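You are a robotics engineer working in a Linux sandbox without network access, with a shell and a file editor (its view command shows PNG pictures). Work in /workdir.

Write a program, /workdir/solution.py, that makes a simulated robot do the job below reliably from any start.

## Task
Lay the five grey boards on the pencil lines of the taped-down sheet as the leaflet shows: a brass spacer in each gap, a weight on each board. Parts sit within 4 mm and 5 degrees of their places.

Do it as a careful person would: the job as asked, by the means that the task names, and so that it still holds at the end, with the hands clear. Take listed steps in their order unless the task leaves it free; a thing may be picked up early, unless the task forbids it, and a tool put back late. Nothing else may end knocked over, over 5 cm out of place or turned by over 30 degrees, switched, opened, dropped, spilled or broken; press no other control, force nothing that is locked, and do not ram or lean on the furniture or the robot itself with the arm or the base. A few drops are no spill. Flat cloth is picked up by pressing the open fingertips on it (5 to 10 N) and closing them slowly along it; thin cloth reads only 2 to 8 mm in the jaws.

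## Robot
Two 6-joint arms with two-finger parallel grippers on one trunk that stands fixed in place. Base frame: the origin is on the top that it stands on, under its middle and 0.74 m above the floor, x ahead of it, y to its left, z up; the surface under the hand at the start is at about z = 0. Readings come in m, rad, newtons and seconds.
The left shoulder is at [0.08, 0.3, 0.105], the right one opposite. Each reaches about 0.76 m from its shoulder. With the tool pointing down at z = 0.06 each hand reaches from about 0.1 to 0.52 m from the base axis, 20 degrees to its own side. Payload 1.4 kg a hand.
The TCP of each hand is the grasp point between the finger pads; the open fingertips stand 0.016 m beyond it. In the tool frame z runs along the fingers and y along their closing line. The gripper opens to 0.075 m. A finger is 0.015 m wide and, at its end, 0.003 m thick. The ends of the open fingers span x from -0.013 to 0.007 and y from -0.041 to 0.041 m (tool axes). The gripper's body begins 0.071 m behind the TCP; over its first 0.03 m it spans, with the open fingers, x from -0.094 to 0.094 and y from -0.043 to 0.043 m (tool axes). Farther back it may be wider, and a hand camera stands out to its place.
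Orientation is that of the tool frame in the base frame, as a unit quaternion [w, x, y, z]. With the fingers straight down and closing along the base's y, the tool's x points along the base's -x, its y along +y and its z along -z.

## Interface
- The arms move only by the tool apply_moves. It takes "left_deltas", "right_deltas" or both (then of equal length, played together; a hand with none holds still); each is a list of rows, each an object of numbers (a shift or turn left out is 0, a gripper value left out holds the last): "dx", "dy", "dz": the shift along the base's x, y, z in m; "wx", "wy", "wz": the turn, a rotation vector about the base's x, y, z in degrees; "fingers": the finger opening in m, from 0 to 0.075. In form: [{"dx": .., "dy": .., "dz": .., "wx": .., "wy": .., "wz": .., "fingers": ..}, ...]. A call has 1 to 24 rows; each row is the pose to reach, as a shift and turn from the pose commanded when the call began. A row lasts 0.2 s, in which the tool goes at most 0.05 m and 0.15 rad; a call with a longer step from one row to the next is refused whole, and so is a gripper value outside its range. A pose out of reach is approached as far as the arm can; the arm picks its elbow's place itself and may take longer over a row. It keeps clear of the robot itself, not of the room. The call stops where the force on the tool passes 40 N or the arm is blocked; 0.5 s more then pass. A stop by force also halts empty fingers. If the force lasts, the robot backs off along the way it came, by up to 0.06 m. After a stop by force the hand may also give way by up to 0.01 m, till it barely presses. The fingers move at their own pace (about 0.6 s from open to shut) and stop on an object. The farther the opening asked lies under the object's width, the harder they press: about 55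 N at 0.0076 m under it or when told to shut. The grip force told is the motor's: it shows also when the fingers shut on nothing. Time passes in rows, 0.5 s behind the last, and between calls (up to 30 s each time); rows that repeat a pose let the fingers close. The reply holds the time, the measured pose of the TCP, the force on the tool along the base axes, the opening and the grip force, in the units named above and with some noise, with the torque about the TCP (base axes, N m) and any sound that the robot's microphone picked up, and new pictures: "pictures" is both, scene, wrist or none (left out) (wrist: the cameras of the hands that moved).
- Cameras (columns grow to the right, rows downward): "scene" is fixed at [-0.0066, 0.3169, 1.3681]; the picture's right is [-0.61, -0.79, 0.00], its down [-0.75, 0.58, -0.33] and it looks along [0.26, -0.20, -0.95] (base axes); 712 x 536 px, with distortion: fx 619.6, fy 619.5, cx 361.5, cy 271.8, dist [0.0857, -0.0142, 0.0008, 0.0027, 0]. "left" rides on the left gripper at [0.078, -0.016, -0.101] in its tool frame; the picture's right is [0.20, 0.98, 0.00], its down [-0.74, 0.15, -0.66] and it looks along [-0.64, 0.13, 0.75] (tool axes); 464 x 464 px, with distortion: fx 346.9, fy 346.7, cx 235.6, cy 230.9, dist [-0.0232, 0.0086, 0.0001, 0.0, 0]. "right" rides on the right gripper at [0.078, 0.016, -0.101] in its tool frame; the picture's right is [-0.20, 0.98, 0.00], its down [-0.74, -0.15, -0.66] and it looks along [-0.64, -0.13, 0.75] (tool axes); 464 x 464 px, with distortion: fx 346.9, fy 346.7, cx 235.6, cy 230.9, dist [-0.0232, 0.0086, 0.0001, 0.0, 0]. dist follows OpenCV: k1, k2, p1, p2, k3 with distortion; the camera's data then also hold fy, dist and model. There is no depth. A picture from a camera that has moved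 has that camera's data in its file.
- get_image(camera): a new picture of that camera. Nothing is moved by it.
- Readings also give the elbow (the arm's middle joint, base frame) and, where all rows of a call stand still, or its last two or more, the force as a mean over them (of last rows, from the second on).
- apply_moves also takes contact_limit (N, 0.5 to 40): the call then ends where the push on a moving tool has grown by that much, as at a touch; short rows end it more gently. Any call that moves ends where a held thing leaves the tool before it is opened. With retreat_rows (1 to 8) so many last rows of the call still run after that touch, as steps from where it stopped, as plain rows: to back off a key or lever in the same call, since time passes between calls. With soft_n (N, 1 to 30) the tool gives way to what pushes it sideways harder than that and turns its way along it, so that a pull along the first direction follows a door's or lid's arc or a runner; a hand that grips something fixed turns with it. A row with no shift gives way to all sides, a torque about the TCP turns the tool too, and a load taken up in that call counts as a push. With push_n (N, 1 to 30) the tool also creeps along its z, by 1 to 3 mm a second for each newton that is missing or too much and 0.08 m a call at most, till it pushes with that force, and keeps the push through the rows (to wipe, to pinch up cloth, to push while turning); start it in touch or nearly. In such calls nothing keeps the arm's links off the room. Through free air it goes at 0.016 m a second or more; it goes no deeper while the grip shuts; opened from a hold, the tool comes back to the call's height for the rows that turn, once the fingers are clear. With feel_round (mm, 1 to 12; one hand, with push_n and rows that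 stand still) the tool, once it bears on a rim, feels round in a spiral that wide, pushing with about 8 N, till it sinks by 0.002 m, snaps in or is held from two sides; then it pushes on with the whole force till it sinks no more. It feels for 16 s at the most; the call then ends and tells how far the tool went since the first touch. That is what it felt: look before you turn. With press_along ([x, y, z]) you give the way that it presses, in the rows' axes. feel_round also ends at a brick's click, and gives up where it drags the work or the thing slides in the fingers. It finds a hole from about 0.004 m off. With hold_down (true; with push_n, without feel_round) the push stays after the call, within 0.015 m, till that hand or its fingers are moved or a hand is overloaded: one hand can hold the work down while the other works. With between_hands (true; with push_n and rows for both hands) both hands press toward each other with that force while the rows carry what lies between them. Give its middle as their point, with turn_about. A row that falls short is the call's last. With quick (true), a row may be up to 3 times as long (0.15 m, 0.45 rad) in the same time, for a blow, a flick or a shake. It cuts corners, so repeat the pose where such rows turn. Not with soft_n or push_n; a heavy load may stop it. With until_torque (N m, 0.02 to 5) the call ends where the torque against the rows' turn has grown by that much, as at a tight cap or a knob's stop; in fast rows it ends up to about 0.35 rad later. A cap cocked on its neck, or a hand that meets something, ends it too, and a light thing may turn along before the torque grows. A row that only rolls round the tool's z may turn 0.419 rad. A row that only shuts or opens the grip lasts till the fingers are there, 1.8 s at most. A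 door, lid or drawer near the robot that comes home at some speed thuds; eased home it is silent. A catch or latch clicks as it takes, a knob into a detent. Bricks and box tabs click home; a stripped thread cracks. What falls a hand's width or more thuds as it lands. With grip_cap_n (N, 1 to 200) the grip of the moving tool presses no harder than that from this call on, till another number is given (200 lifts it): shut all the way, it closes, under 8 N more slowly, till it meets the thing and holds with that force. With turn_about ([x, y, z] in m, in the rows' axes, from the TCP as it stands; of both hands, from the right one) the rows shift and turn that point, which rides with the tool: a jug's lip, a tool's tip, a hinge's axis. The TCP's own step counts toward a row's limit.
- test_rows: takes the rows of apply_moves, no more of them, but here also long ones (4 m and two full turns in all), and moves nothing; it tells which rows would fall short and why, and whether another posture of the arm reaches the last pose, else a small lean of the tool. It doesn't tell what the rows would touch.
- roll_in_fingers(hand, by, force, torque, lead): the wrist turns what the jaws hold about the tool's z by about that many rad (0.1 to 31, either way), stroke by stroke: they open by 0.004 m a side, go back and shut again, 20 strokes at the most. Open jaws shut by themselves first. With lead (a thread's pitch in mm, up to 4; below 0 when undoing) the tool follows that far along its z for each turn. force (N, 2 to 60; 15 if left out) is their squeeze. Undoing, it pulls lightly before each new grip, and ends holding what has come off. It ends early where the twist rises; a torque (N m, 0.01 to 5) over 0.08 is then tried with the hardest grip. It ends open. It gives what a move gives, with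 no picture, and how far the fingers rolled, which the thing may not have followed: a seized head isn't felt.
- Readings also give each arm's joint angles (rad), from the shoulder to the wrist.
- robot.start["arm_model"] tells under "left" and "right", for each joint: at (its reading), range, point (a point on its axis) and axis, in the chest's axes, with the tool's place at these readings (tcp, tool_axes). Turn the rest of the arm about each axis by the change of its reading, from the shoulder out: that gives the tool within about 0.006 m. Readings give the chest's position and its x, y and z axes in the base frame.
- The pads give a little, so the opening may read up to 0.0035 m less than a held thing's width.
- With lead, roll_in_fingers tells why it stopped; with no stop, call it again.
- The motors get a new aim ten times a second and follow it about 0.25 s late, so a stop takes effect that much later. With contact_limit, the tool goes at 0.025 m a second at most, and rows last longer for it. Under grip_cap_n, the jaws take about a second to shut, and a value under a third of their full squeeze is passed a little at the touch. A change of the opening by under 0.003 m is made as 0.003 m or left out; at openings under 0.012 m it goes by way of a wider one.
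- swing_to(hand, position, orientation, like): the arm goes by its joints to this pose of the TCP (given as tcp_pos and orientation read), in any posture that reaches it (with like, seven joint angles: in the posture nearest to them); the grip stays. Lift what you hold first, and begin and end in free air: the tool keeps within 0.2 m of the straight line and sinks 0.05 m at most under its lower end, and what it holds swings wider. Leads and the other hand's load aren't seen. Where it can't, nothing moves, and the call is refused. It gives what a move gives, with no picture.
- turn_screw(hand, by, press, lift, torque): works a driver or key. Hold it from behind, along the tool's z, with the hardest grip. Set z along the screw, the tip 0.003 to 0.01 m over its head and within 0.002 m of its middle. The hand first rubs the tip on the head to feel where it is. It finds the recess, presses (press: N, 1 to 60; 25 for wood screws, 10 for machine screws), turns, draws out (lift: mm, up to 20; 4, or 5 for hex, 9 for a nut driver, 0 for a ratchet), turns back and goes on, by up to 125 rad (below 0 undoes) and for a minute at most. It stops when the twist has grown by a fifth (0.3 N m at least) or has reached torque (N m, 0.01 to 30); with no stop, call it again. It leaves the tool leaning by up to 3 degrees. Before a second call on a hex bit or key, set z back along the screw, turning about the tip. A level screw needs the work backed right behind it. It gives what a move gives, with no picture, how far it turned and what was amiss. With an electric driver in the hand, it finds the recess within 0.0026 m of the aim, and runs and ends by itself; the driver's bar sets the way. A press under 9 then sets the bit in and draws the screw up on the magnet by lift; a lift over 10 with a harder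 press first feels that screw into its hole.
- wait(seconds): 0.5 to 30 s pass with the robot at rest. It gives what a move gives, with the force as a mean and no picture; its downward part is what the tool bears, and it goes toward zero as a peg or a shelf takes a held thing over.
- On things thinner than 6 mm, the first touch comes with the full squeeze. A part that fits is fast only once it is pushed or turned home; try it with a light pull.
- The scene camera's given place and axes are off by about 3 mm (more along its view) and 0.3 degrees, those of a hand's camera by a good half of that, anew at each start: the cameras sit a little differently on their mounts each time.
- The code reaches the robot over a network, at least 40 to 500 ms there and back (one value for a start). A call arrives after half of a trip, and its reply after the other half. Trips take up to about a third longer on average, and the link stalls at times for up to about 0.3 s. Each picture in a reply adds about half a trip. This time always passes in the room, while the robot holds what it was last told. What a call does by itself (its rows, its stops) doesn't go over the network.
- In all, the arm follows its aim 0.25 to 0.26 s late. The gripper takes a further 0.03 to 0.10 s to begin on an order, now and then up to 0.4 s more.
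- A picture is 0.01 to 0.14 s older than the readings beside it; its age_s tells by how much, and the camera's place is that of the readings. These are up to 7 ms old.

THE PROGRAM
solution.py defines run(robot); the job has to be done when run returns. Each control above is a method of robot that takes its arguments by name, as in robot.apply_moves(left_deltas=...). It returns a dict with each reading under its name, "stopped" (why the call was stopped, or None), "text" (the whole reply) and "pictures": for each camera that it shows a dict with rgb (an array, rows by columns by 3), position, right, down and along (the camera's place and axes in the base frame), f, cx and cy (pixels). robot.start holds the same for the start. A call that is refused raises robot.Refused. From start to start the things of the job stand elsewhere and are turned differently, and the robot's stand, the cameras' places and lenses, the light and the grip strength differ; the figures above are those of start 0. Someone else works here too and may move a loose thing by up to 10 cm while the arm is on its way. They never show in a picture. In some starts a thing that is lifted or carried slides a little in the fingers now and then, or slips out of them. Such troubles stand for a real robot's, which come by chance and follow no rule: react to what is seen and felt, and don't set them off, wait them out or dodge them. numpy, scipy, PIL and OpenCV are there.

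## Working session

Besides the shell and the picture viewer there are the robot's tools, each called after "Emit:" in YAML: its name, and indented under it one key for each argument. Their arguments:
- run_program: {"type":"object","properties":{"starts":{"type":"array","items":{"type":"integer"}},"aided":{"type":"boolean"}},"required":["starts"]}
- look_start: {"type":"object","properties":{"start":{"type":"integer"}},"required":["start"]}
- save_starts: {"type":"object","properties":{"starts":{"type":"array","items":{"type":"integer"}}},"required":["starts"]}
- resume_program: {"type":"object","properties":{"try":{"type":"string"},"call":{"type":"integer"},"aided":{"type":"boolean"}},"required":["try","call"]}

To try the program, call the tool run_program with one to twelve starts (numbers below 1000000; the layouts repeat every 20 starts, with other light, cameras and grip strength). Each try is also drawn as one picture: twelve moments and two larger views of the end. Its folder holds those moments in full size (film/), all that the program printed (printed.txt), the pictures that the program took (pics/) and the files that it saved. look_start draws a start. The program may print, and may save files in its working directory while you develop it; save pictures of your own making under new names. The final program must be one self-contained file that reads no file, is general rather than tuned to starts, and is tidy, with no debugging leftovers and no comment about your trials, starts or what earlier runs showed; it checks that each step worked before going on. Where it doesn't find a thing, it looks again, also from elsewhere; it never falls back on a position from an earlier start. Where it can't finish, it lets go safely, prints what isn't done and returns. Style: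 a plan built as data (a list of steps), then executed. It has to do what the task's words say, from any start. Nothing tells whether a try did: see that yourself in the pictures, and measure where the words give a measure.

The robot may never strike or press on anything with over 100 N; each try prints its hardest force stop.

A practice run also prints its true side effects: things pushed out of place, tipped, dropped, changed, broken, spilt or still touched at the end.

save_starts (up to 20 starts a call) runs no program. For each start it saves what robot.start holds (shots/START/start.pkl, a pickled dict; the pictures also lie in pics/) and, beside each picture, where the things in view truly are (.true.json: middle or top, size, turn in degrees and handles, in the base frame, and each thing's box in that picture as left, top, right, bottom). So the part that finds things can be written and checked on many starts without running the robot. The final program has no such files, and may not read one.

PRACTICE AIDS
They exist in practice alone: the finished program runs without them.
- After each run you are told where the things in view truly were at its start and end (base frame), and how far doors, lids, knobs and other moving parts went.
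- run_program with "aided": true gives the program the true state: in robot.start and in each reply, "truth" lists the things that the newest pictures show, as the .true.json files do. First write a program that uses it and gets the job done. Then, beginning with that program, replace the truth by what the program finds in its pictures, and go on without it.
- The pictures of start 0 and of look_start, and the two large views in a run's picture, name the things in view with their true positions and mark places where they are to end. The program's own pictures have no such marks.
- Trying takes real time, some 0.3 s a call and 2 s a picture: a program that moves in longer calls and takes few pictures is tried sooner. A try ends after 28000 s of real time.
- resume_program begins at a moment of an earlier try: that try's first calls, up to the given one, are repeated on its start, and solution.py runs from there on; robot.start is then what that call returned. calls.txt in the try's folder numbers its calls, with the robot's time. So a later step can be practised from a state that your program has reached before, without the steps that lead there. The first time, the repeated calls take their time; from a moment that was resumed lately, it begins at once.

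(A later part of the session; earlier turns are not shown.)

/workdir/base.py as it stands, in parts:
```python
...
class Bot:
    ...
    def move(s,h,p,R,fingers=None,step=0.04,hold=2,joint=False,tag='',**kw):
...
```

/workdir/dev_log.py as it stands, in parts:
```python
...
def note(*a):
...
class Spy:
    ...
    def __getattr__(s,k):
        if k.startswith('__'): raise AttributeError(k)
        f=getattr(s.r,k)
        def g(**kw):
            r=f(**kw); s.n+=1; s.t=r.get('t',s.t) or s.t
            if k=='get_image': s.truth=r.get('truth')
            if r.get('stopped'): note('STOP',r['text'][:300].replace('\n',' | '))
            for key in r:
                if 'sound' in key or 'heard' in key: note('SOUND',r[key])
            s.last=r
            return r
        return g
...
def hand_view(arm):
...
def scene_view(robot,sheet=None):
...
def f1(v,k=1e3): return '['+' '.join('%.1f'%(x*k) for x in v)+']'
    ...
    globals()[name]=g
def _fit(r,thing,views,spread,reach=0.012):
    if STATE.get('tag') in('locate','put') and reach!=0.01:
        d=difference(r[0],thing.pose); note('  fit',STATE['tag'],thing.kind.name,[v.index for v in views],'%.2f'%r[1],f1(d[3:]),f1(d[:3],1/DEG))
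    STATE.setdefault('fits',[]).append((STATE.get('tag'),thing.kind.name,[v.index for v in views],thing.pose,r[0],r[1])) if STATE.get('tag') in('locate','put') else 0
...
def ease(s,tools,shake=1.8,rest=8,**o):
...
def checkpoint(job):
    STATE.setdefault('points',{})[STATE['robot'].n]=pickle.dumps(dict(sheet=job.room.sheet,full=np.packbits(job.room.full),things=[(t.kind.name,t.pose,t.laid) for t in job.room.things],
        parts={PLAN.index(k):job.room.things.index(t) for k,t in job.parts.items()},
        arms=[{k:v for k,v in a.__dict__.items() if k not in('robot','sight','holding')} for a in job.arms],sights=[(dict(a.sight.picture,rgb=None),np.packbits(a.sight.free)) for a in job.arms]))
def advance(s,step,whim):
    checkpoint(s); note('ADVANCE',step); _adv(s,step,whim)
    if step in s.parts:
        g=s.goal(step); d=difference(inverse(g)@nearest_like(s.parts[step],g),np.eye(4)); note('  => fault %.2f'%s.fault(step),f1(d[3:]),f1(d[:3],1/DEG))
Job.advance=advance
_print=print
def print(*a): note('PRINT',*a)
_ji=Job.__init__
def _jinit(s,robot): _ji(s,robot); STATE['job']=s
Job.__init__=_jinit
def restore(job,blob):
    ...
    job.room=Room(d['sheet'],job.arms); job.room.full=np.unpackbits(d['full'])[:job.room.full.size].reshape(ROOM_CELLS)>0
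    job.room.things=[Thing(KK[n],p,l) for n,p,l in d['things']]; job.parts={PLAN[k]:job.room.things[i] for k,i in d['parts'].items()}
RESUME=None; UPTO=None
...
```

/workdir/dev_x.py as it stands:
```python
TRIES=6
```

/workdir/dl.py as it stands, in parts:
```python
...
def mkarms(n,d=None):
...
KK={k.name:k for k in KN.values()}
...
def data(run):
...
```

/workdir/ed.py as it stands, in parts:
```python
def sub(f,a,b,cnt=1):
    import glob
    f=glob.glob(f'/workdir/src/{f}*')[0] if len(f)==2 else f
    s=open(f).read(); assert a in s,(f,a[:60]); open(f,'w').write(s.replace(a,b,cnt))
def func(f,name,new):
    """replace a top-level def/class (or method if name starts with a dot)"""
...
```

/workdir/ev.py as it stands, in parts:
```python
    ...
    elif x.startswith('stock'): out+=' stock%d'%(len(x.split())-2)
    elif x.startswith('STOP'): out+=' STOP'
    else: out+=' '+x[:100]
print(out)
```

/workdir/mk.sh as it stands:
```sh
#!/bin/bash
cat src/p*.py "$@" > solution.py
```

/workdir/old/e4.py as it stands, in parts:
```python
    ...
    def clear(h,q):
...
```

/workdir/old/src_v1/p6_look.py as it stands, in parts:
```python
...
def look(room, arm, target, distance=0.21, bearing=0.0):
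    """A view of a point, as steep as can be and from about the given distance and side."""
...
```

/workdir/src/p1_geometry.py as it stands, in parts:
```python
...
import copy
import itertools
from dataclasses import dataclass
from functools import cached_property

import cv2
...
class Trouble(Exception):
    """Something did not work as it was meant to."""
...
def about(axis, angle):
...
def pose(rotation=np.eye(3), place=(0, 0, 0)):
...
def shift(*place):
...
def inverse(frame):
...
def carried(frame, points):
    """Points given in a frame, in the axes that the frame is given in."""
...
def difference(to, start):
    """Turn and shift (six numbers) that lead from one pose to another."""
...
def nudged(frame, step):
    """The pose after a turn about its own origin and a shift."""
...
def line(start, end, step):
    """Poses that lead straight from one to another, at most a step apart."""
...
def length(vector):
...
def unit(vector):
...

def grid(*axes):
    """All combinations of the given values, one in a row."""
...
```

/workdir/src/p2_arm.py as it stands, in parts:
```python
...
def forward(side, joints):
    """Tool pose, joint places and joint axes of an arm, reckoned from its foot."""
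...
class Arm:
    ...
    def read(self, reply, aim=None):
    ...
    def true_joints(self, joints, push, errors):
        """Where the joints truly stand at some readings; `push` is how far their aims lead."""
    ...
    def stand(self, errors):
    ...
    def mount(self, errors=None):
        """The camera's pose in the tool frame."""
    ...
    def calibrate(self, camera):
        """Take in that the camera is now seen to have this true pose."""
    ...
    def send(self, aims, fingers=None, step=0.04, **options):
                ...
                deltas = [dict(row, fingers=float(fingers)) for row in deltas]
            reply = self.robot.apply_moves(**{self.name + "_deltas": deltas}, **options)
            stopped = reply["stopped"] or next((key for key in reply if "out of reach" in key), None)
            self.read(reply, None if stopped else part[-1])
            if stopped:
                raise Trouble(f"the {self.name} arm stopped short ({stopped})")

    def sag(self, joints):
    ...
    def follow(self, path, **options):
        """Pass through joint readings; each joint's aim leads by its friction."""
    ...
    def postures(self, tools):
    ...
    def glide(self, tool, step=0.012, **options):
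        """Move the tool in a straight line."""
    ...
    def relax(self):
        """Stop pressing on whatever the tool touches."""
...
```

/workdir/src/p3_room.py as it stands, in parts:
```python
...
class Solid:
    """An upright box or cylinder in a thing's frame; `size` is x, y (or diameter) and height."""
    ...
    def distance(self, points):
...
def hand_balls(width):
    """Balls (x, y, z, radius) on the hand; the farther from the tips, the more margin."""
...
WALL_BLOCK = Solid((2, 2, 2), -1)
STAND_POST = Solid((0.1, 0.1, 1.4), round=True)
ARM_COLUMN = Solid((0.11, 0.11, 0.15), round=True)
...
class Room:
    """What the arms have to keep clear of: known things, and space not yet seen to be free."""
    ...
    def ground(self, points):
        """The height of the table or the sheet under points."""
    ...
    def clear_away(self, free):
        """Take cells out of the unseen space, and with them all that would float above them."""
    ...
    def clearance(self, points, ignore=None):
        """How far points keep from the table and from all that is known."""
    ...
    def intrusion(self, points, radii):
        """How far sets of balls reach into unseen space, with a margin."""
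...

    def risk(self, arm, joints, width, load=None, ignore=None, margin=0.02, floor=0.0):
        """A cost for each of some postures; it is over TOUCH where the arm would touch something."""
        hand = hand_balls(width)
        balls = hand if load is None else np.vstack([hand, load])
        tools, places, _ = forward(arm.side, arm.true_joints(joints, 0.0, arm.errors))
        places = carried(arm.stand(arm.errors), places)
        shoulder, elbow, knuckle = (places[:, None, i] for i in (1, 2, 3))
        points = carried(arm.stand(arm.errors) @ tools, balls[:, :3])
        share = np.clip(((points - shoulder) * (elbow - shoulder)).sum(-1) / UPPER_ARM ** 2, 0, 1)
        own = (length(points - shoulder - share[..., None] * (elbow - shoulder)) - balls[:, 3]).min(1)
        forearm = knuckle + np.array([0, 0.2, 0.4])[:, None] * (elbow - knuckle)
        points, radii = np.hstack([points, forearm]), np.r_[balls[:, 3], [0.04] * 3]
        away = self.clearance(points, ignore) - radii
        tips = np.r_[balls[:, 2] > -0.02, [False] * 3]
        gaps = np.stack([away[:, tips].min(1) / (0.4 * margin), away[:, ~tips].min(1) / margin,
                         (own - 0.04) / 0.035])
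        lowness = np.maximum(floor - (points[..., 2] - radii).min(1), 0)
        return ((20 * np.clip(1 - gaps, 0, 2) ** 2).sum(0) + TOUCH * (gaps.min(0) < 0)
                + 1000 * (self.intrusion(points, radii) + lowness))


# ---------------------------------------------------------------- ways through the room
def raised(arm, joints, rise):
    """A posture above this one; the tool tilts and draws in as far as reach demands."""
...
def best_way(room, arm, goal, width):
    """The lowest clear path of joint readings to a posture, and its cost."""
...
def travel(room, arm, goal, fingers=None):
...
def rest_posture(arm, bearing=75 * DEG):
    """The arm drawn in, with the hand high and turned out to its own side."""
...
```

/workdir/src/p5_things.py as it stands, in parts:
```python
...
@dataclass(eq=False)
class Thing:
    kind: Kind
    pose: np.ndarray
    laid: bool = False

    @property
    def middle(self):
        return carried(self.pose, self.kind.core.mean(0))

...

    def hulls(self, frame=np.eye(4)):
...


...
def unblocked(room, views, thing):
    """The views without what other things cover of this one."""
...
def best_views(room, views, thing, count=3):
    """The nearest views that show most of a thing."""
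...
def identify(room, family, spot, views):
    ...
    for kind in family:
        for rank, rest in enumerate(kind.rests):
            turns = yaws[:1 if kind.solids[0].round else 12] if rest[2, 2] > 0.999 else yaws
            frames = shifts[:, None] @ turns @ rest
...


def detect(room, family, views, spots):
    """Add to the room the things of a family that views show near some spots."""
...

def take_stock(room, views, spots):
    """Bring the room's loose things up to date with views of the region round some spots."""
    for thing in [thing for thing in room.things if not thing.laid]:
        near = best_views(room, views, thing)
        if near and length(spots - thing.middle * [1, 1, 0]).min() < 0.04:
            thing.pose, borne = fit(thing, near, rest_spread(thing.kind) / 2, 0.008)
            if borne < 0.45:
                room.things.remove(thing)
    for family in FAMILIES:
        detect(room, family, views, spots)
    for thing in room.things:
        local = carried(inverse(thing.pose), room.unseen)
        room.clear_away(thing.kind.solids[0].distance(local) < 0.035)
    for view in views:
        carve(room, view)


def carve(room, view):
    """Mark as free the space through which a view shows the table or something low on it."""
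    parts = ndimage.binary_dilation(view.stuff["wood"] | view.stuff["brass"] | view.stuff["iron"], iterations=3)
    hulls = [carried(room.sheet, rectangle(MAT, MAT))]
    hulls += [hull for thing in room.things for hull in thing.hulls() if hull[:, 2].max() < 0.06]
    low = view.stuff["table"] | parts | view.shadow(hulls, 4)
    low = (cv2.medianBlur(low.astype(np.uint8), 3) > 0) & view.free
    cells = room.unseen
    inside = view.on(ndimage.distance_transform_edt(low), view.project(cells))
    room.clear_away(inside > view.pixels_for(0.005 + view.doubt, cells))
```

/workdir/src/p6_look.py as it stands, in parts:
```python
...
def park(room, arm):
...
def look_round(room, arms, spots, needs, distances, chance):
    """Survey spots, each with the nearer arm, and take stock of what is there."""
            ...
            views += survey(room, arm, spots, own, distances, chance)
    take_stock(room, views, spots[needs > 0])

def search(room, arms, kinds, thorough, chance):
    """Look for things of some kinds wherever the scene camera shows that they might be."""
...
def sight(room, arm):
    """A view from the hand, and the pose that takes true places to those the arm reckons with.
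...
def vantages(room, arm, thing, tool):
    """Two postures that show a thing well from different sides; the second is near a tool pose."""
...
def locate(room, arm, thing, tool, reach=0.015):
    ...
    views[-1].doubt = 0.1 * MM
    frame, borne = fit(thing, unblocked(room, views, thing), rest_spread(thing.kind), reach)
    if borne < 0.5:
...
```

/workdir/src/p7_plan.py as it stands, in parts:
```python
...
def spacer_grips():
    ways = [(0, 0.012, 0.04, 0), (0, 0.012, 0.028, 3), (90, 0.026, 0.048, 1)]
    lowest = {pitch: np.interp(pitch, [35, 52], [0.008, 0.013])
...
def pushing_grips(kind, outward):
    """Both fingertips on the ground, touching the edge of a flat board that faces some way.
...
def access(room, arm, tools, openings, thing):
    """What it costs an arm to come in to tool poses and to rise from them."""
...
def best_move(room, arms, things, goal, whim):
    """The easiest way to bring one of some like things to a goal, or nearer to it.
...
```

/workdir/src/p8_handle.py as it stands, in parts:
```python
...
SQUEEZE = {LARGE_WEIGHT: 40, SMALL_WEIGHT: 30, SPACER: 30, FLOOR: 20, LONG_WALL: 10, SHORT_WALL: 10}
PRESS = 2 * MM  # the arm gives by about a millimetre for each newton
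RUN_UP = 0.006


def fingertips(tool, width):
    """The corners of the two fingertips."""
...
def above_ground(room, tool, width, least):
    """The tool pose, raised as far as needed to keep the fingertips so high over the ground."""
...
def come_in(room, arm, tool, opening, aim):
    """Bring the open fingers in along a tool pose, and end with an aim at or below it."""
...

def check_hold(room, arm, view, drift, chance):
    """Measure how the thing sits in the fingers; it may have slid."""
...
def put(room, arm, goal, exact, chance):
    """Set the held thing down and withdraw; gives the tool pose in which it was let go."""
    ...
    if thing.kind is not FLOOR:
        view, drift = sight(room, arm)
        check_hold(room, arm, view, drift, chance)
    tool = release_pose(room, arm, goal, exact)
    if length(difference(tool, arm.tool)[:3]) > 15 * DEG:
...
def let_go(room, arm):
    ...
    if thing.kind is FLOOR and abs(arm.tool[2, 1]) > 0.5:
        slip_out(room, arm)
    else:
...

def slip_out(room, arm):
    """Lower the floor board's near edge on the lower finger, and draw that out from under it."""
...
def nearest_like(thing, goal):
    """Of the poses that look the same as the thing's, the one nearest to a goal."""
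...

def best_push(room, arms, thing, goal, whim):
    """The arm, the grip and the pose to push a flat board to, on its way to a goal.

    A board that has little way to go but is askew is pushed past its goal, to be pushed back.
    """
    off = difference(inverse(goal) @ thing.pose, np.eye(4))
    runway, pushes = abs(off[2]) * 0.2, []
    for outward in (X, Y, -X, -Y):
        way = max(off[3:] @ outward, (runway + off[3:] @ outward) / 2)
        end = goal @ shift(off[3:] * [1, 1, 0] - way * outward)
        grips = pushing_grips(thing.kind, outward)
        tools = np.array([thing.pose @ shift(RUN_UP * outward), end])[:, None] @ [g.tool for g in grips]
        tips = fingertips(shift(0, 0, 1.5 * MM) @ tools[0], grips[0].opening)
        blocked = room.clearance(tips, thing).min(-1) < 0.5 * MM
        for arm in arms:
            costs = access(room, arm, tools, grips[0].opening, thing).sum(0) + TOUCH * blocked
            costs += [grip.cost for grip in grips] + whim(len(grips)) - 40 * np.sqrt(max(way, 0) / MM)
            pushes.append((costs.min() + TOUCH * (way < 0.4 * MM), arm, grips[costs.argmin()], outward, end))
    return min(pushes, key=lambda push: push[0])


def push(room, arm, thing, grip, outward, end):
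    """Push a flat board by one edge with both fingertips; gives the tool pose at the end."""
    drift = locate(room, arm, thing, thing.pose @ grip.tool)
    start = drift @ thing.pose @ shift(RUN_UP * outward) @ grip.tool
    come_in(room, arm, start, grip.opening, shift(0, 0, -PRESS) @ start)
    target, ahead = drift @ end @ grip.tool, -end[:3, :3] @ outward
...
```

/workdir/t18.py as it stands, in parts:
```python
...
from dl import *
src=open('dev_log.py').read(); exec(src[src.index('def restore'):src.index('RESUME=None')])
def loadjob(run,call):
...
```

```bash
cd /workdir && cat > e2.py <<'EOF'
from ed import *
# ---- p1
sub('p1','import itertools\n','import itertools\nfrom collections import Counter\nfrom contextlib import suppress\n')
sub('p1','def grid(','''def from_segment(points, start, end):
    """How far points lie from a straight stretch."""
    way = end - start
    share = np.clip(((points - start) * way).sum(-1) / length(way) ** 2, 0, 1)
    return length(points - start - share[..., None] * way)


def grid(''')
# ---- p2
sub('p2','''            reply = self.robot.apply_moves(**{self.name + "_deltas": deltas}, **options)
            stopped = reply["stopped"] or next((key for key in reply if "out of reach" in key), None)
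''','''            try:
                reply = self.robot.apply_moves(**{self.name + "_deltas": deltas}, **options)
            except self.robot.Refused as refusal:
                raise Trouble(f"a move of the {self.name} arm was refused ({refusal})") from None
            stopped = reply["stopped"] or ("out of reach" in reply["text"] and "out of reach")
''')
# ---- p3
sub('p3','STAND_POST = Solid((0.1, 0.1, 1.4)','STAND_POST = Solid((0.08, 0.08, 1.4)')
func('p3','.risk','''
    def risk(self, arm, joints, width, load=None, ignore=None, margin=0.02, floor=0.0):
        """A cost for each of some postures; it is over TOUCH where the arm would touch something."""
        balls = hand_balls(width) if load is None else np.vstack([hand_balls(width), load])
        tools, places, _ = forward(arm.side, arm.true_joints(joints, 0.0, arm.errors))
        places = carried(arm.stand(arm.errors), places)
        shoulder, elbow, knuckle = (places[:, None, i] for i in (1, 2, 3))
        points = carried(arm.stand(arm.errors) @ tools, balls[:, :3])
        other_arm = carried(arm.foot, forward(arm.side, rest_posture(arm))[1][1:3]) * [1, -1, 1]
        arms = np.minimum(from_segment(points, shoulder, elbow) - 0.04,
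                          from_segment(points, *other_arm) - 0.06) - balls[:, 3]
        forearm = knuckle + np.linspace(0, 1, 6)[:, None] * (elbow - knuckle)
        points, radii = np.hstack([points, forearm]), np.r_[balls[:, 3], [0.04] * 6]
        away = self.clearance(points, ignore) - radii
        tips = np.r_[balls[:, 2] > -0.02, [False] * 6]
        gaps = np.stack([away[:, tips].min(1) / (0.4 * margin), away[:, ~tips].min(1) / margin,
                         arms.min(1) / 0.035])
        lowness = np.maximum(floor - (points[..., 2] - radii).min(1), 0)
        return ((20 * np.clip(1 - gaps, 0, 2) ** 2).sum(0) + TOUCH * (gaps.min(0) < 0)
                + 1000 * (self.intrusion(points, radii) + lowness))
''')
# ---- p5
sub('p5','''class Thing:
    kind: Kind
    pose: np.ndarray
    laid: bool = False
''','''class Thing:
    """`measured`: seen closely since it was last touched; `laid`: and found to lie well."""
    kind: Kind
    pose: np.ndarray
    laid: bool = False
    measured: bool = False
''')
func('p5','rest_spread','''
def rest_spread(kind, height=0.004):
    """How far a thing that was roughly found may be turned and shifted."""
    tilt = 0.3 if kind is SPACER else 0.03
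    return np.array([tilt, tilt, 0.3, 0.02, 0.02, height])
''')
func('p5','take_stock','''
def take_stock(room, views, spots):
    """Bring the room's things up to date with views of the region round some spots.

    A laid part that seems to have moved is only marked, to be measured closely.
    """
    for thing in list(room.things):
        near = best_views(room, views, thing)
        if not near or length(spots - thing.middle * [1, 1, 0]).min() > 0.04:
            continue
        frame, borne = fit(thing, near, rest_spread(thing.kind, 0.002) / 2, 0.008)
        if thing.laid:
            corners = thing.kind.solids[0].corners * (not thing.kind.solids[0].round)
            moved = length((carried(frame, corners) - carried(thing.pose, corners))[:, :2]).max()
            thing.laid = thing.measured = borne > 0.45 and moved < 1.8 * MM
        elif borne < 0.45:
            room.things.remove(thing)
        else:
            thing.pose, thing.measured = frame, False
    for family in FAMILIES:
        detect(room, family, views, spots)
    for thing in room.things:
        local = carried(inverse(thing.pose), room.unseen)
        room.clear_away(thing.kind.solids[0].distance(local) < 0.035)
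    for view in views:
        carve(room, view)
''')
sub('p5','''        for rank, rest in enumerate(kind.rests):
''','''        for rank, rest in enumerate(kind.rests[kind.stuff == "card" and base[2] > 0:]):
''')
# ---- p6
func('p6','locate','''
def locate(room, arm, thing, tool, reach=0.015, height=0.004):
    """Measure a thing closely from near a tool pose; gives the drift of the last look.

    A thing that is not there is struck from the room.
    """
    views, thing.laid = [], False
    for joints in vantages(room, arm, thing, tool):
        travel(room, arm, joints, WIDEST)
        view, drift = sight(room, arm)
        views.append(view)
    views[-1].doubt = 0.1 * MM
    frame, borne = fit(thing, unblocked(room, views, thing), rest_spread(thing.kind, height), reach)
    if borne < 0.5:
        room.things.remove(thing)
        raise Trouble(f"the {thing.kind.name} is not where it was thought to be")
    thing.pose, thing.measured = frame, True
    return drift
''')
# ---- p7
sub('p7','(90, 0.026, 0.048, 1)]','(90, 0.026, 0.048, 6)]')
# ---- p8
func('p8','pick','''
def into_gap(room, thing, tool, opening):
    """The tool pose, shifted sideways if a fingertip would else come down on another board."""
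    offsets = np.linspace(-0.007, 0.007, 29)
    tools = tool @ shift(np.outer(offsets, Y))
    faces = np.outer([-1, 1], opening / 2 + FINGER[0, 1:3]).ravel()
    tips = carried(tools, grid(FINGER[0, 3:], faces, FINGER[0, :1]))
    away = [board.kind.solids[0].distance(carried(inverse(board.pose), tips) * [1, 1, 0]).min(1)
            for board in room.things if board.flat or board is thing]
    return tools[(np.minimum(np.min(away, axis=0), 0.003) - 0.05 * np.abs(offsets)).argmax()]


def squared(held):
    """A pose in the tool frame, after the pads have turned and centred the thing between them."""
    axis = held[:3, np.abs(held[1, :3]).argmax()]
    normal = np.cross(axis, Y) * np.sign(axis[1])
    held = pose(about(unit(normal), np.arcsin(length(normal)))) @ held
    return shift(0, -held[1, 3], 0) @ held


def pick(room, move):
    arm, thing, grip = move.arm, move.thing, move.grip
    grasp = inverse(thing.pose) @ move.tool
    drift = locate(room, arm, thing, move.tool)
    tool = thing.pose @ grasp
    tool = drift @ (into_gap(room, thing, tool, grip.opening) if thing.flat else tool)
    thing.measured = False
    come_in(room, arm, above_ground(room, tool, grip.opening, 0), grip.opening,
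            above_ground(room, tool, grip.opening, -2 * MM))
    held = inverse(arm.tool) @ drift @ thing.pose
    arm.grip(0, grip_cap_n=SQUEEZE[thing.kind])
    if not 0.5 * grip.width - 0.004 < arm.width < 1.4 * grip.width + 0.004:
        raise Trouble(f"the fingers did not get hold of the {thing.kind.name}")
    arm.holding, arm.held = thing, squared(held)
    arm.ease(line(arm.tool, shift(0, 0, LIFT) @ arm.tool, 0.004), shake=1.0, rest=0)
''')
func('p8','check_hold','''
def check_hold(room, arm, chance):
    """Measure how the thing sits in the fingers, for it may slide; gives the look's drift."""
    view, drift = sight(room, arm)
    kind, view = arm.holding.kind, unblocked(room, [view], arm.holding)[0]
    views = [view.but(camera=arm.mount(), doubt=0.05 * MM)]
    held, borne = fit(Thing(kind, arm.held), views, HOLD_SPREAD, 0.005, 0 * X)
    for _ in range(20 * (borne < 0.5)):
        slid = nudged(np.eye(4), chance.normal(0, 3 * HOLD_SPREAD) * [0, 1, 0, 1, 0, 1]) @ arm.held
        other, better = fit(Thing(kind, slid), views, HOLD_SPREAD, 0.008, 0 * X)
        if better > max(borne + 0.1, 0.55):
            held, borne = other, better
    if borne > 0.35:
        arm.held, arm.holding.pose = held, arm.tool @ held
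    return drift
''')
sub('p8','RUN_UP = 0.006\n','RUN_UP = 0.006\nHOLD_SPREAD = np.array([1.5 * DEG, 4 * DEG, 1 * DEG, 1.5 * MM, 0.5 * MM, 1.5 * MM])\n')
sub('p8','''        view, drift = sight(room, arm)
        check_hold(room, arm, view, drift, chance)
''','''        drift = check_hold(room, arm, chance)
''',2)
func('p8','slip_out',open('/workdir/src/p8_handle.py').read().split('def slip_out')[1].split('\n\n\n')[0].join(['def slip_out','''


def put_down_anywhere(room, arm):
    """Lower the held thing until it touches whatever is under it, and let go."""
    lowest = np.vstack(arm.holding.hulls())[:, 2].min()
    with suppress(Trouble):
        arm.glide(shift(0, 0, room.ground(arm.tool[:3, 3]) - lowest) @ arm.tool, contact_limit=15)
    let_go(room, arm)''']))
func('p8','best_push','''
def best_push(room, arms, thing, goal, whim):
    """The arm, grip, edge and end pose of a push that helps a flat board to a goal, or None.

    A board that has little way to go but is askew is pushed past its goal, to be pushed back.
    """
    off = difference(inverse(goal) @ thing.pose, np.eye(4))
    edges, pushes = np.array([X, Y, -X, -Y]), []
    ways = np.maximum(edges @ off[3:], (0.2 * abs(off[2]) + edges @ off[3:]) / 2)
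    for outward, way in zip(edges, ways):
        if way < 0.5 * ways.max():
            continue
        end = goal @ shift(off[3:] * [1, 1, 0] - way * outward)
        grips = pushing_grips(thing.kind, outward)
        tools = np.array([thing.pose @ shift(RUN_UP * outward), end])[:, None] @ [g.tool for g in grips]
        tips = fingertips(shift(0, 0, 1.5 * MM) @ tools[0], grips[0].opening)
        blocked = room.clearance(tips, thing).min(-1) < 0.5 * MM
        for arm in arms:
            costs = access(room, arm, tools, grips[0].opening, thing).sum(0) + whim(len(grips))
            costs += np.where(blocked, np.inf, [grip.cost for grip in grips]) - 40 * np.sqrt(way / MM)
            pushes.append((costs.min(), arm, grips[costs.argmin()], outward, end))
    cost, *how = min(pushes, key=lambda entry: entry[0])
    return how if cost < np.inf else None
''')
sub('p8','''    start = drift @ thing.pose @ shift(RUN_UP * outward) @ grip.tool
''','''    start, thing.measured = drift @ thing.pose @ shift(RUN_UP * outward) @ grip.tool, False
''')
EOF
python e2.py && cat > src/p9_job.py <<'EOF'
# ---------------------------------------------------------------- the job

FAR, NEAR, LEFT, RIGHT = (1, 0), (-1, 0), (0, 1), (0, -1)
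SIDES = {(0, 0): "middle", FAR: "far", NEAR: "near", LEFT: "left", RIGHT: "right"}


@dataclass(frozen=True)
class Lay:
    """Lay a part in the middle of the sheet, or on the side that `side` points to."""
    kind: Kind
    side: tuple = (0, 0)

    def __str__(self):
        return f"lay {self.kind.name} ({SIDES[self.side]})"


@dataclass(frozen=True)
class Review:
    """Look over all that is laid; what has moved is put right before the plan goes on."""
    what: str

    def __str__(self):
        return f"review {self.what}"


PLAN = [
    Lay(FLOOR),
    Lay(LARGE_WEIGHT),
    Lay(LONG_WALL, RIGHT), Lay(LONG_WALL, LEFT), Lay(SHORT_WALL, FAR), Lay(SHORT_WALL, NEAR),
    Review("boards"),
    Lay(SPACER, FAR), Lay(SPACER, LEFT), Lay(SPACER, RIGHT), Lay(SPACER, NEAR),
    Review("spacers"),
    Lay(SMALL_WEIGHT, FAR), Lay(SMALL_WEIGHT, LEFT), Lay(SMALL_WEIGHT, RIGHT), Lay(SMALL_WEIGHT, NEAR),
    Review("whole layout"),
]

TRIES = 14
EASE = 1.8 * MM  # the gaps are left this much wider than drawn, so that the spacers drop in


class Layout:
    """Where the parts belong on the sheet, and how well those that are there lie."""

    def __init__(self, sheet):
        self.sheet, self.parts = sheet, {}

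    def place(self, step):
        """A step's place as drawn; its y axis points away from the middle."""
        edge = np.abs(step.side) @ FLOOR_SIZE / 2
        wall = (edge + GAP + WALL_HEIGHT / 2, BOARD / 2)
        out, height = {FLOOR: (0, BOARD / 2), LARGE_WEIGHT: (0, BOARD), LONG_WALL: wall,
                       SHORT_WALL: wall, SPACER: (edge + GAP / 2, BOARD - 0.002),
                       SMALL_WEIGHT: (edge + GAP + 0.028, BOARD)}[step.kind]
        facing = about(Z, np.arctan2(-step.side[0], step.side[1]))
        return self.sheet @ pose(facing) @ shift(0, out, height)

    def gap(self, side):
        """Where the floor's edge and the wall's edge pass the two ends of a spacer's place."""
        place, edges = self.place(Lay(SPACER, side)), []
        for step, sign in ((Lay(FLOOR), -1), (Lay(LONG_WALL if side[1] else SHORT_WALL, side), 1)):
            drawn = self.place(step)
            lies = nearest_like(self.parts[step], drawn) if step in self.parts else drawn
            ends = grid([-0.035, 0.035], [sign * GAP / 2], [0])
            edges.append(carried(inverse(place) @ lies @ inverse(drawn) @ place, ends)[:, 1])
        return np.array(edges)

    def goal(self, step):
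        """A step's place, suited to where the boards before it have come to lie."""
        place = self.place(step)
        if step.kind in (LONG_WALL, SHORT_WALL):
            out = self.gap(step.side)[0].mean() + GAP / 2 + EASE
            return place @ shift(0, np.clip(out, 0, 2.2 * MM), 0)
        if step.kind is SPACER:
            left, right = self.gap(step.side).mean(0)
            return place @ pose(about(Z, (right - left) / 0.07), [0, (left + right) / 2, 0])
        return place

    def offsets(self, step, frame):
        """How far a part is tilted, turned (degrees) and shifted along and out (mm) from a pose."""
        off = difference(inverse(frame) @ nearest_like(self.parts[step], frame), np.eye(4))
        yaw = 0 if step.kind.stuff == "iron" else abs(off[2])
        return length(off[:2]) / DEG, yaw / DEG, abs(off[3]) / MM, abs(off[4]) / MM

    def miss(self, step):
        """The share of the allowed 4 mm and 5 degrees that a part uses up."""
        tilt, yaw, along, out = self.offsets(step, self.place(step))
        return max(np.hypot(along, out) / 4, yaw / 5, tilt / 8)

    def lies_well(self, step, leniency):
        """Whether a part lies well within its tolerance and leaves the next ones their room."""
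        tilt, yaw, along, out = self.offsets(step, self.goal(step))
        if step.kind is FLOOR:
            fault = max(np.hypot(along, out) / 1.3, yaw / 0.9)
        elif step.kind.stuff == "card" and Lay(SPACER, step.side) not in self.parts:
            fault = max(along / 2, (out + 0.6 * yaw) / 1.3, tilt / 2)
        else:
            fault = 0
        return fault < 1 + leniency and self.miss(step) < min(0.7 + 0.3 * leniency, 0.9)


class Job:
    def __init__(self, robot):
        self.robot, self.chance = robot, np.random.default_rng(0)
        self.arms = [Arm(robot, name) for name in ("left", "right")]
        self.room = self.layout = None
        self.arm = self.move = self.focus = None  # the arm, move and thing last worked with
        self.reviews, self.tries = set(), Counter()

    def done(self, step):
        if isinstance(step, Review):
            return step in self.reviews
        return self.layout and step in self.layout.parts and self.layout.parts[step].laid

    def execute(self, plan):
        """Work at the first step that is not done, again and again, until none is left."""
        upset = False
        while step := next((step for step in plan if not self.done(step)), None):
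            if self.tries[step] > TRIES:
                raise Trouble(f"too many tries to {step}")
            try:
                if upset:
                    self.recover()
                    upset = False
                elif isinstance(step, Review):
                    self.review(step)
                elif self.lay(step):
                    self.reviews -= set(plan[plan.index(step):])
                    self.tries[step] += 1
            except Trouble as trouble:
                print(f"{step}: {trouble}")
                upset = True
                self.tries[step] += 1
            self.layout.parts = {step: thing for step, thing in self.layout.parts.items()
                                 if thing in self.room.things}

    # Getting ready.

    def prepare(self):
        """Find the sheet, calibrate both arms on it and survey the table."""
        for arm in self.arms:
            arm.follow([raised(arm, arm.joints, rise) for rise in (0.03, 0.11)] + [rest_posture(arm)])
        sheet = next((found for found in map(find_sheet, self.overviews()) if found is not None), None)
        if sheet is None:
            raise Trouble("the sheet was not found")
        self.room, self.layout = Room(sheet, self.arms), Layout(sheet)
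        for arm in self.arms:
            calibrate(self.room, self.take(arm))
        search(self.room, self.arms, GRIPS, True, self.chance)

    def overviews(self):
        """Views of the table from the scene camera, and then from each hand."""
        yield scene_view(self.robot)
        for arm in self.arms:
            for bearing in (-10, -40):
                arm.follow([rest_posture(arm, bearing * DEG)])
                view = hand_view(arm)
                arm.follow([rest_posture(arm)])
                yield view

    def take(self, arm):
        """Make this the working arm; the other one gets out of its way."""
        for other in self.arms:
            if other is not arm:
                park(self.room, other)
        self.arm = arm
        return arm

    # Doing a step.

    def lay(self, step):
        """Do the next thing that a step needs; tells whether that was to move its part."""
        thing = self.layout.parts.get(step)
        if thing and not thing.measured:
            self.measure(thing)
        elif thing and self.layout.lies_well(step, min(0.1 * self.tries[step], 0.6)):
            thing.laid = True
        else:
            self.advance(step, lambda count: self.chance.uniform(0, 3 * self.tries[step], count))
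            return True
        return False

    def advance(self, step, whim):
        """Bring a part to its place or nearer to it, and measure where it then lies."""
        room, goal, parts = self.room, self.layout.goal(step), self.layout.parts
        things, how = [parts[step]] if step in parts else self.loose(step.kind), None
        self.focus = thing = things[0]
        if thing.flat and room.ground(thing.middle) and (step in parts or thing.kind is FLOOR):
            thing.pose = nearest_like(thing, goal)
            how = best_push(room, self.arms, thing, goal, whim)
        if how:
            tool = push(room, self.take(how[0]), thing, *how[1:])
        else:
            self.move = move = best_move(room, self.arms, things, goal, whim)
            self.focus = thing = move.thing
            self.take(move.arm)
            parts.pop(step, None)
            pick(room, move)
            tool = put(room, move.arm, move.goal, move.final, self.chance)
            if not move.final:
                return
        parts[step] = thing
        locate(room, self.arm, thing, tool, 0.03 if thing.kind is FLOOR else 0.008,
               0.002 if thing.kind is SPACER else 0.3 * MM)

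    def measure(self, thing):
        """Measure a part closely with the nearer arm."""
        self.focus = thing
        arm = self.take(min(self.arms, key=lambda arm: length(thing.middle - arm.foot[:3, 3])))
        out = thing.middle - arm.foot[:3, 3]
        tool = pose(about(Z, np.arctan2(out[1], out[0])) @ DOWN, thing.middle + 0.02 * Z)
        locate(self.room, arm, thing, tool, 0.008, 0.002 if thing.kind is SPACER else 0.3 * MM)

    def loose(self, kind):
        """The unused things of a kind, those on the sheet first; if none is known it is sought."""
        for thorough in (False, True, None):
            things = [thing for thing in self.room.things
                      if thing.kind is kind and thing not in self.layout.parts.values()]
            if things:
                return [thing for thing in things if self.room.ground(thing.middle)] or things
            if thorough is not None:
                search(self.room, self.arms, [kind], thorough, self.chance)
        raise Trouble(f"no {kind.name} was found")

    def look_about(self, middle, radius):
        spots = grid(*[np.arange(-4, 5) * radius / 4] * 2, [0])
        spots = middle * [1, 1, 0] + spots[length(spots) < 1.05 * radius]
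        look_round(self.room, self.arms, spots, np.full(len(spots), 1.8), (0.22, 0.28), self.chance)

    def review(self, step):
        self.look_about(self.room.sheet[:3, 3], 0.11)
        self.reviews.add(step)

    # When something goes wrong.

    def empty_hands(self):
        """Set down what a hand still holds, open the fingers and get them clear."""
        for arm in self.arms:
            if arm.holding and not still_held(arm):
                arm.holding = None
            if arm.holding:
                with suppress(Trouble):
                    put(self.room, arm, self.move.goal, False, self.chance)
            if arm.holding:
                put_down_anywhere(self.room, arm)
            if arm.tool[2, 3] < 0.1:
                arm.relax()
                arm.grip(min(arm.width + 0.008, WIDEST))
                arm.follow([raised(arm, arm.joints, 0.04)])

    def recover(self):
        """Empty the hands, and look what has become of the thing last worked with."""
        self.empty_hands()
        if self.focus:
            self.look_about(self.focus.middle, 0.12)


def run(robot):
    job = Job(robot)
    try:
        job.prepare()
        job.execute(PLAN)
    except Trouble as trouble:
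        print(f"Giving up: {trouble}.")
    with suppress(Trouble):
        job.empty_hands()
    for arm in job.arms if job.room else ():
        with suppress(Trouble):
            park(job.room, arm)
    left = [str(step) for step in PLAN if not job.done(step)]
    print("Not done: " + ", ".join(left) + "." if left else "All steps are done.")
EOF
python - <<'EOF'
import sys; sys.path.insert(0,'/workdir')
from ed import *
sub('p8','def put_down_anywhere','''def still_held(arm):
    """Whether the fingers, shut anew, still stop on something."""
    arm.grip(0)
    return arm.width > (0.0008 if arm.holding.kind is FLOOR else 0.004)


def put_down_anywhere''')
s=open('dev_log.py').read()
s=s.replace("def _fit(r,thing,views,spread,reach=0.012):\n    if STATE.get('tag') in('locate','put') and reach!=0.01:","def _fit(r,thing,views,spread,reach=0.012,pivot=None):\n    if STATE.get('tag')=='locate' or STATE.get('tag')=='put' and (reach==0.005 or r[1]>0.55):")
s=s.replace("            if r.get('stopped'): note('STOP',r['text'][:300].replace('\\n',' | '))\n            for key in r:\n                if 'sound' in key or 'heard' in key: note('SOUND',r[key])\n",
"""            odd=[l for l in r['text'].split('\\n') if not l.startswith(('t:','left_','right_','chest'))] if k!='get_image' else []
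            if odd or r.get('stopped'): note('STOP' if r.get('stopped') else 'TEXT',r.get('stopped'),' | '.join(odd)[:400],r.get('left_width'),r.get('right_width'))
""")
s=s.replace("        f=getattr(s.r,k)\n","        f=getattr(s.r,k)\n        if k=='Refused': return f\n")
s=s.replace("things=[(t.kind.name,t.pose,t.laid) for t in job.room.things],\n        parts={PLAN.index(k):job.room.things.index(t) for k,t in job.parts.items()},","things=[(t.kind.name,t.pose,t.laid,t.measured) for t in job.room.things],reviews=[r.what for r in job.reviews],\n        parts={PLAN.index(k):job.room.things.index(t) for k,t in job.layout.parts.items()},")
s=s.replace("""    if step in s.parts:
        g=s.goal(step); d=difference(inverse(g)@nearest_like(s.parts[step],g),np.eye(4)); note('  => fault %.2f'%s.fault(step),f1(d[3:]),f1(d[:3],1/DEG))""","""    L=s.layout
    if step in L.parts:
        g=L.goal(step); d=difference(inverse(g)@nearest_like(L.parts[step],g),np.eye(4)); note('  => fault %.2f'%L.miss(step),f1(d[3:]),f1(d[:3],1/DEG))""")
s=s.replace("Job.advance=advance\n","""Job.advance=advance
_rev=Job.review
def review(s,step):
    checkpoint(s); note('REVIEW'); _rev(s,step); note('flagged',*[PLAN.index(k) for k,t in s.layout.parts.items() if not t.laid])
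Job.review=review
""")
s=s.replace("job.room.things=[Thing(KK[n],p,l) for n,p,l in d['things']]; job.parts={","job.room.things=[Thing(KK[n],*e) for n,*e in d['things']]; job.reviews={Review(w) for w in d['reviews']}; job.layout=Layout(d['sheet']); job.layout.parts={")
s=s.replace("note('ADVANCE',step)","note('ADVANCE',str(step)[4:])")
open('dev_log.py','w').write(s)
s=open('ev.py').read()
s=s.replace("    elif x.startswith('STOP'): out+=' STOP'\n","    elif x.startswith('REVIEW'): out+=f'\\n{n} REVIEW'\n    elif x.startswith(('STOP','TEXT')): out+=f' <{n} '+x[:int(sys.argv[4]) if len(sys.argv)>4 else 110]+'>'\n")
open('ev.py','w').write(s)
EOF
echo "TRIES=8" > dev_x.py; ./mk.sh dev_log.py dev_x.py && python -c "import solution" && python -m pyflakes solution.py 2>/dev/null | head; grep -h "picked" runs/013_start*/events.txt | awk '$NF<0.006' | head -5
```

```text
  131    296   picked, width 0.0019
  126    307   picked, width 0.0021
  127    333   picked, width 0.002
  122    296   picked, width 0.0018
```

```bash
cd /workdir && cat > e3.py <<'EOF'
from ed import *
func('p8','best_push','''
def best_push(room, arms, thing, goal, whim):
    """The arm, grip, edge and end pose of a push that helps a flat board to a goal, or None.

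    A board that has little way to go but is askew is pushed past its goal, to be pushed back.
    """
    off = difference(inverse(goal) @ nearest_like(thing, goal), np.eye(4)) * [0, 0, 1, 1, 1, 0]
    thing.pose, yaw = goal @ nudged(np.eye(4), off), np.clip(-off[2], -0.4, 0.4)
    edges, pushes = np.array([X, Y, -X, -Y]), []
    beyond = edges @ about(Z, -off[2]) @ off[3:]
    ways = np.maximum(beyond, (0.2 * abs(yaw) + beyond) / 2)
    for outward, way in zip(edges, ways):
        if way < 0.5 * ways.max():
            continue
        end = thing.pose @ pose(about(Z, yaw), -way * outward)
        grips = pushing_grips(thing.kind, outward)
        tools = np.array([thing.pose @ shift(RUN_UP * outward), end])[:, None] @ [g.tool for g in grips]
        tips = fingertips(shift(0, 0, 1.5 * MM) @ tools[0], grips[0].opening)
        blocked = room.clearance(tips, thing).min(-1) < 0.5 * MM
        for arm in arms:
            costs = access(room, arm, tools, grips[0].opening, thing).sum(0) + whim(len(grips))
            costs += np.where(blocked, np.inf, [grip.cost for grip in grips]) - 40 * np.sqrt(way / MM)
            pushes.append((costs.min(), arm, grips[costs.argmin()], outward, end))
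    cost, *how = min(pushes, key=lambda entry: entry[0])
    return how if cost < np.inf else None
''')
sub('p8','0.5 * grip.width - 0.004 < arm.width','max(0.5 * grip.width - 0.004, 0.0008) < arm.width')
sub('p9','''        thing = self.layout.parts.get(step)
        if thing and not''','''        thing = self.layout.parts.get(step) or self.adopt(step)
        if thing and not''')
sub('p9','''    def advance(self''','''    def adopt(self, step):
        """Take a loose thing for a step's part if it lies near enough to be pushed or left."""
        place = self.layout.place(step)
        for thing in self.loose(step.kind):
            off = difference(nearest_like(thing, place), place)
            near = length(off[3:]) < 0.012 and length(off[:3]) < 12 * DEG
            if near or thing.kind is FLOOR and thing.flat and self.room.ground(thing.middle):
                self.layout.parts[step] = thing
                return thing
        return None

    def advance(self''')
sub('p9','''        things, how = [parts[step]] if step in parts else self.loose(step.kind), None
        self.focus = thing = things[0]
        if thing.flat and room.ground(thing.middle) and (step in parts or thing.kind is FLOOR):
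            thing.pose = nearest_like(thing, goal)
            how = best_push(room, self.arms, thing, goal, whim)
        if how:
''','''        self.focus = thing = parts.get(step)
        if thing and thing.flat and (how := best_push(room, self.arms, thing, goal, whim)):
''')
sub('p9','''            self.move = move = best_move(''','''            things = [thing] if thing else self.loose(step.kind)
            self.move = move = best_move(''')
EOF
python e3.py && ./mk.sh dev_log.py dev_x.py && python - <<'EOF'
from dl import *
d=data('013_start3'); arms=mkarms(3,d)
for a in arms: a.errors=USUAL_ERRORS.copy(); a.note(a.foot@forward(a.side,rest_posture(a))[0])
room=Room(d['sheet'],arms); room.full[:]=False; room.full[0,0,0]=True
room.things=[Thing(KK[n],p) for n,p,l in d['views'][60]['things'] and [(e[0],e[1],0) for e in d['views'][60]['things']]]
L=Layout(room.sheet)
for st in (PLAN[0],PLAN[1],PLAN[2],PLAN[7],PLAN[12]):
    t=time.time(); m=best_move(room,arms,[x for x in room.things if x.kind is st.kind],L.goal(st),lambda n:np.zeros(n)); print(st,m.cost,m.arm.name,m.final,'%.1fs'%(time.time()-t))
t=time.time(); j=m.arm.postures(m.tool@shift(0,0,-.03)); print(best_way(room,m.arm,j,.04)[0],time.time()-t)
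EOF
```

```text
Traceback (most recent call last):
  File "<stdin>", line 8, in <module>
  File "/workdir/src/p7_plan.py", line 193, in best_move
    raise Trouble(f"no way was found to move a {model.kind.name}")
dl.Trouble: no way was found to move a floor board
```

```bash
cd /workdir && python - <<'EOF'
from dl import *
d=data('013_start3'); arms=mkarms(3,d)
for a in arms: a.errors=USUAL_ERRORS.copy(); a.note(a.foot@forward(a.side,rest_posture(a))[0])
room=Room(d['sheet'],arms); room.full[:]=False; room.full[0,0,0]=True
e=[e for e in d['views'] if e['tag']=='locate'][0]
room.things=[Thing(KK[x[0]],x[1]) for x in e['things']]
L=Layout(room.sheet)
for st in (PLAN[0],PLAN[1],PLAN[2],PLAN[7],PLAN[12]):
    t=time.time(); m=best_move(room,arms,[x for x in room.things if x.kind is st.kind],L.goal(st),lambda n:np.zeros(n)); print(st,m.cost,m.arm.name,m.final,'%.1fs'%(time.time()-t))
t=time.time(); j=m.arm.postures(m.tool@shift(0,0,-.03)); print(best_way(room,m.arm,j,.04)[0],time.time()-t)
EOF
```

```text
lay floor board (middle) 15.387204077532768 right True 3.2s
lay large weight (middle) 4.899872934789964 left True 1.3s
lay long wall (right) 12.415850145678315 left True 0.3s
lay spacer (far) 3.318956416502361 left True 1.2s
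lay small weight (far) 1.5620352592492674 left True 4.2s
0.0 0.04726147651672363
```

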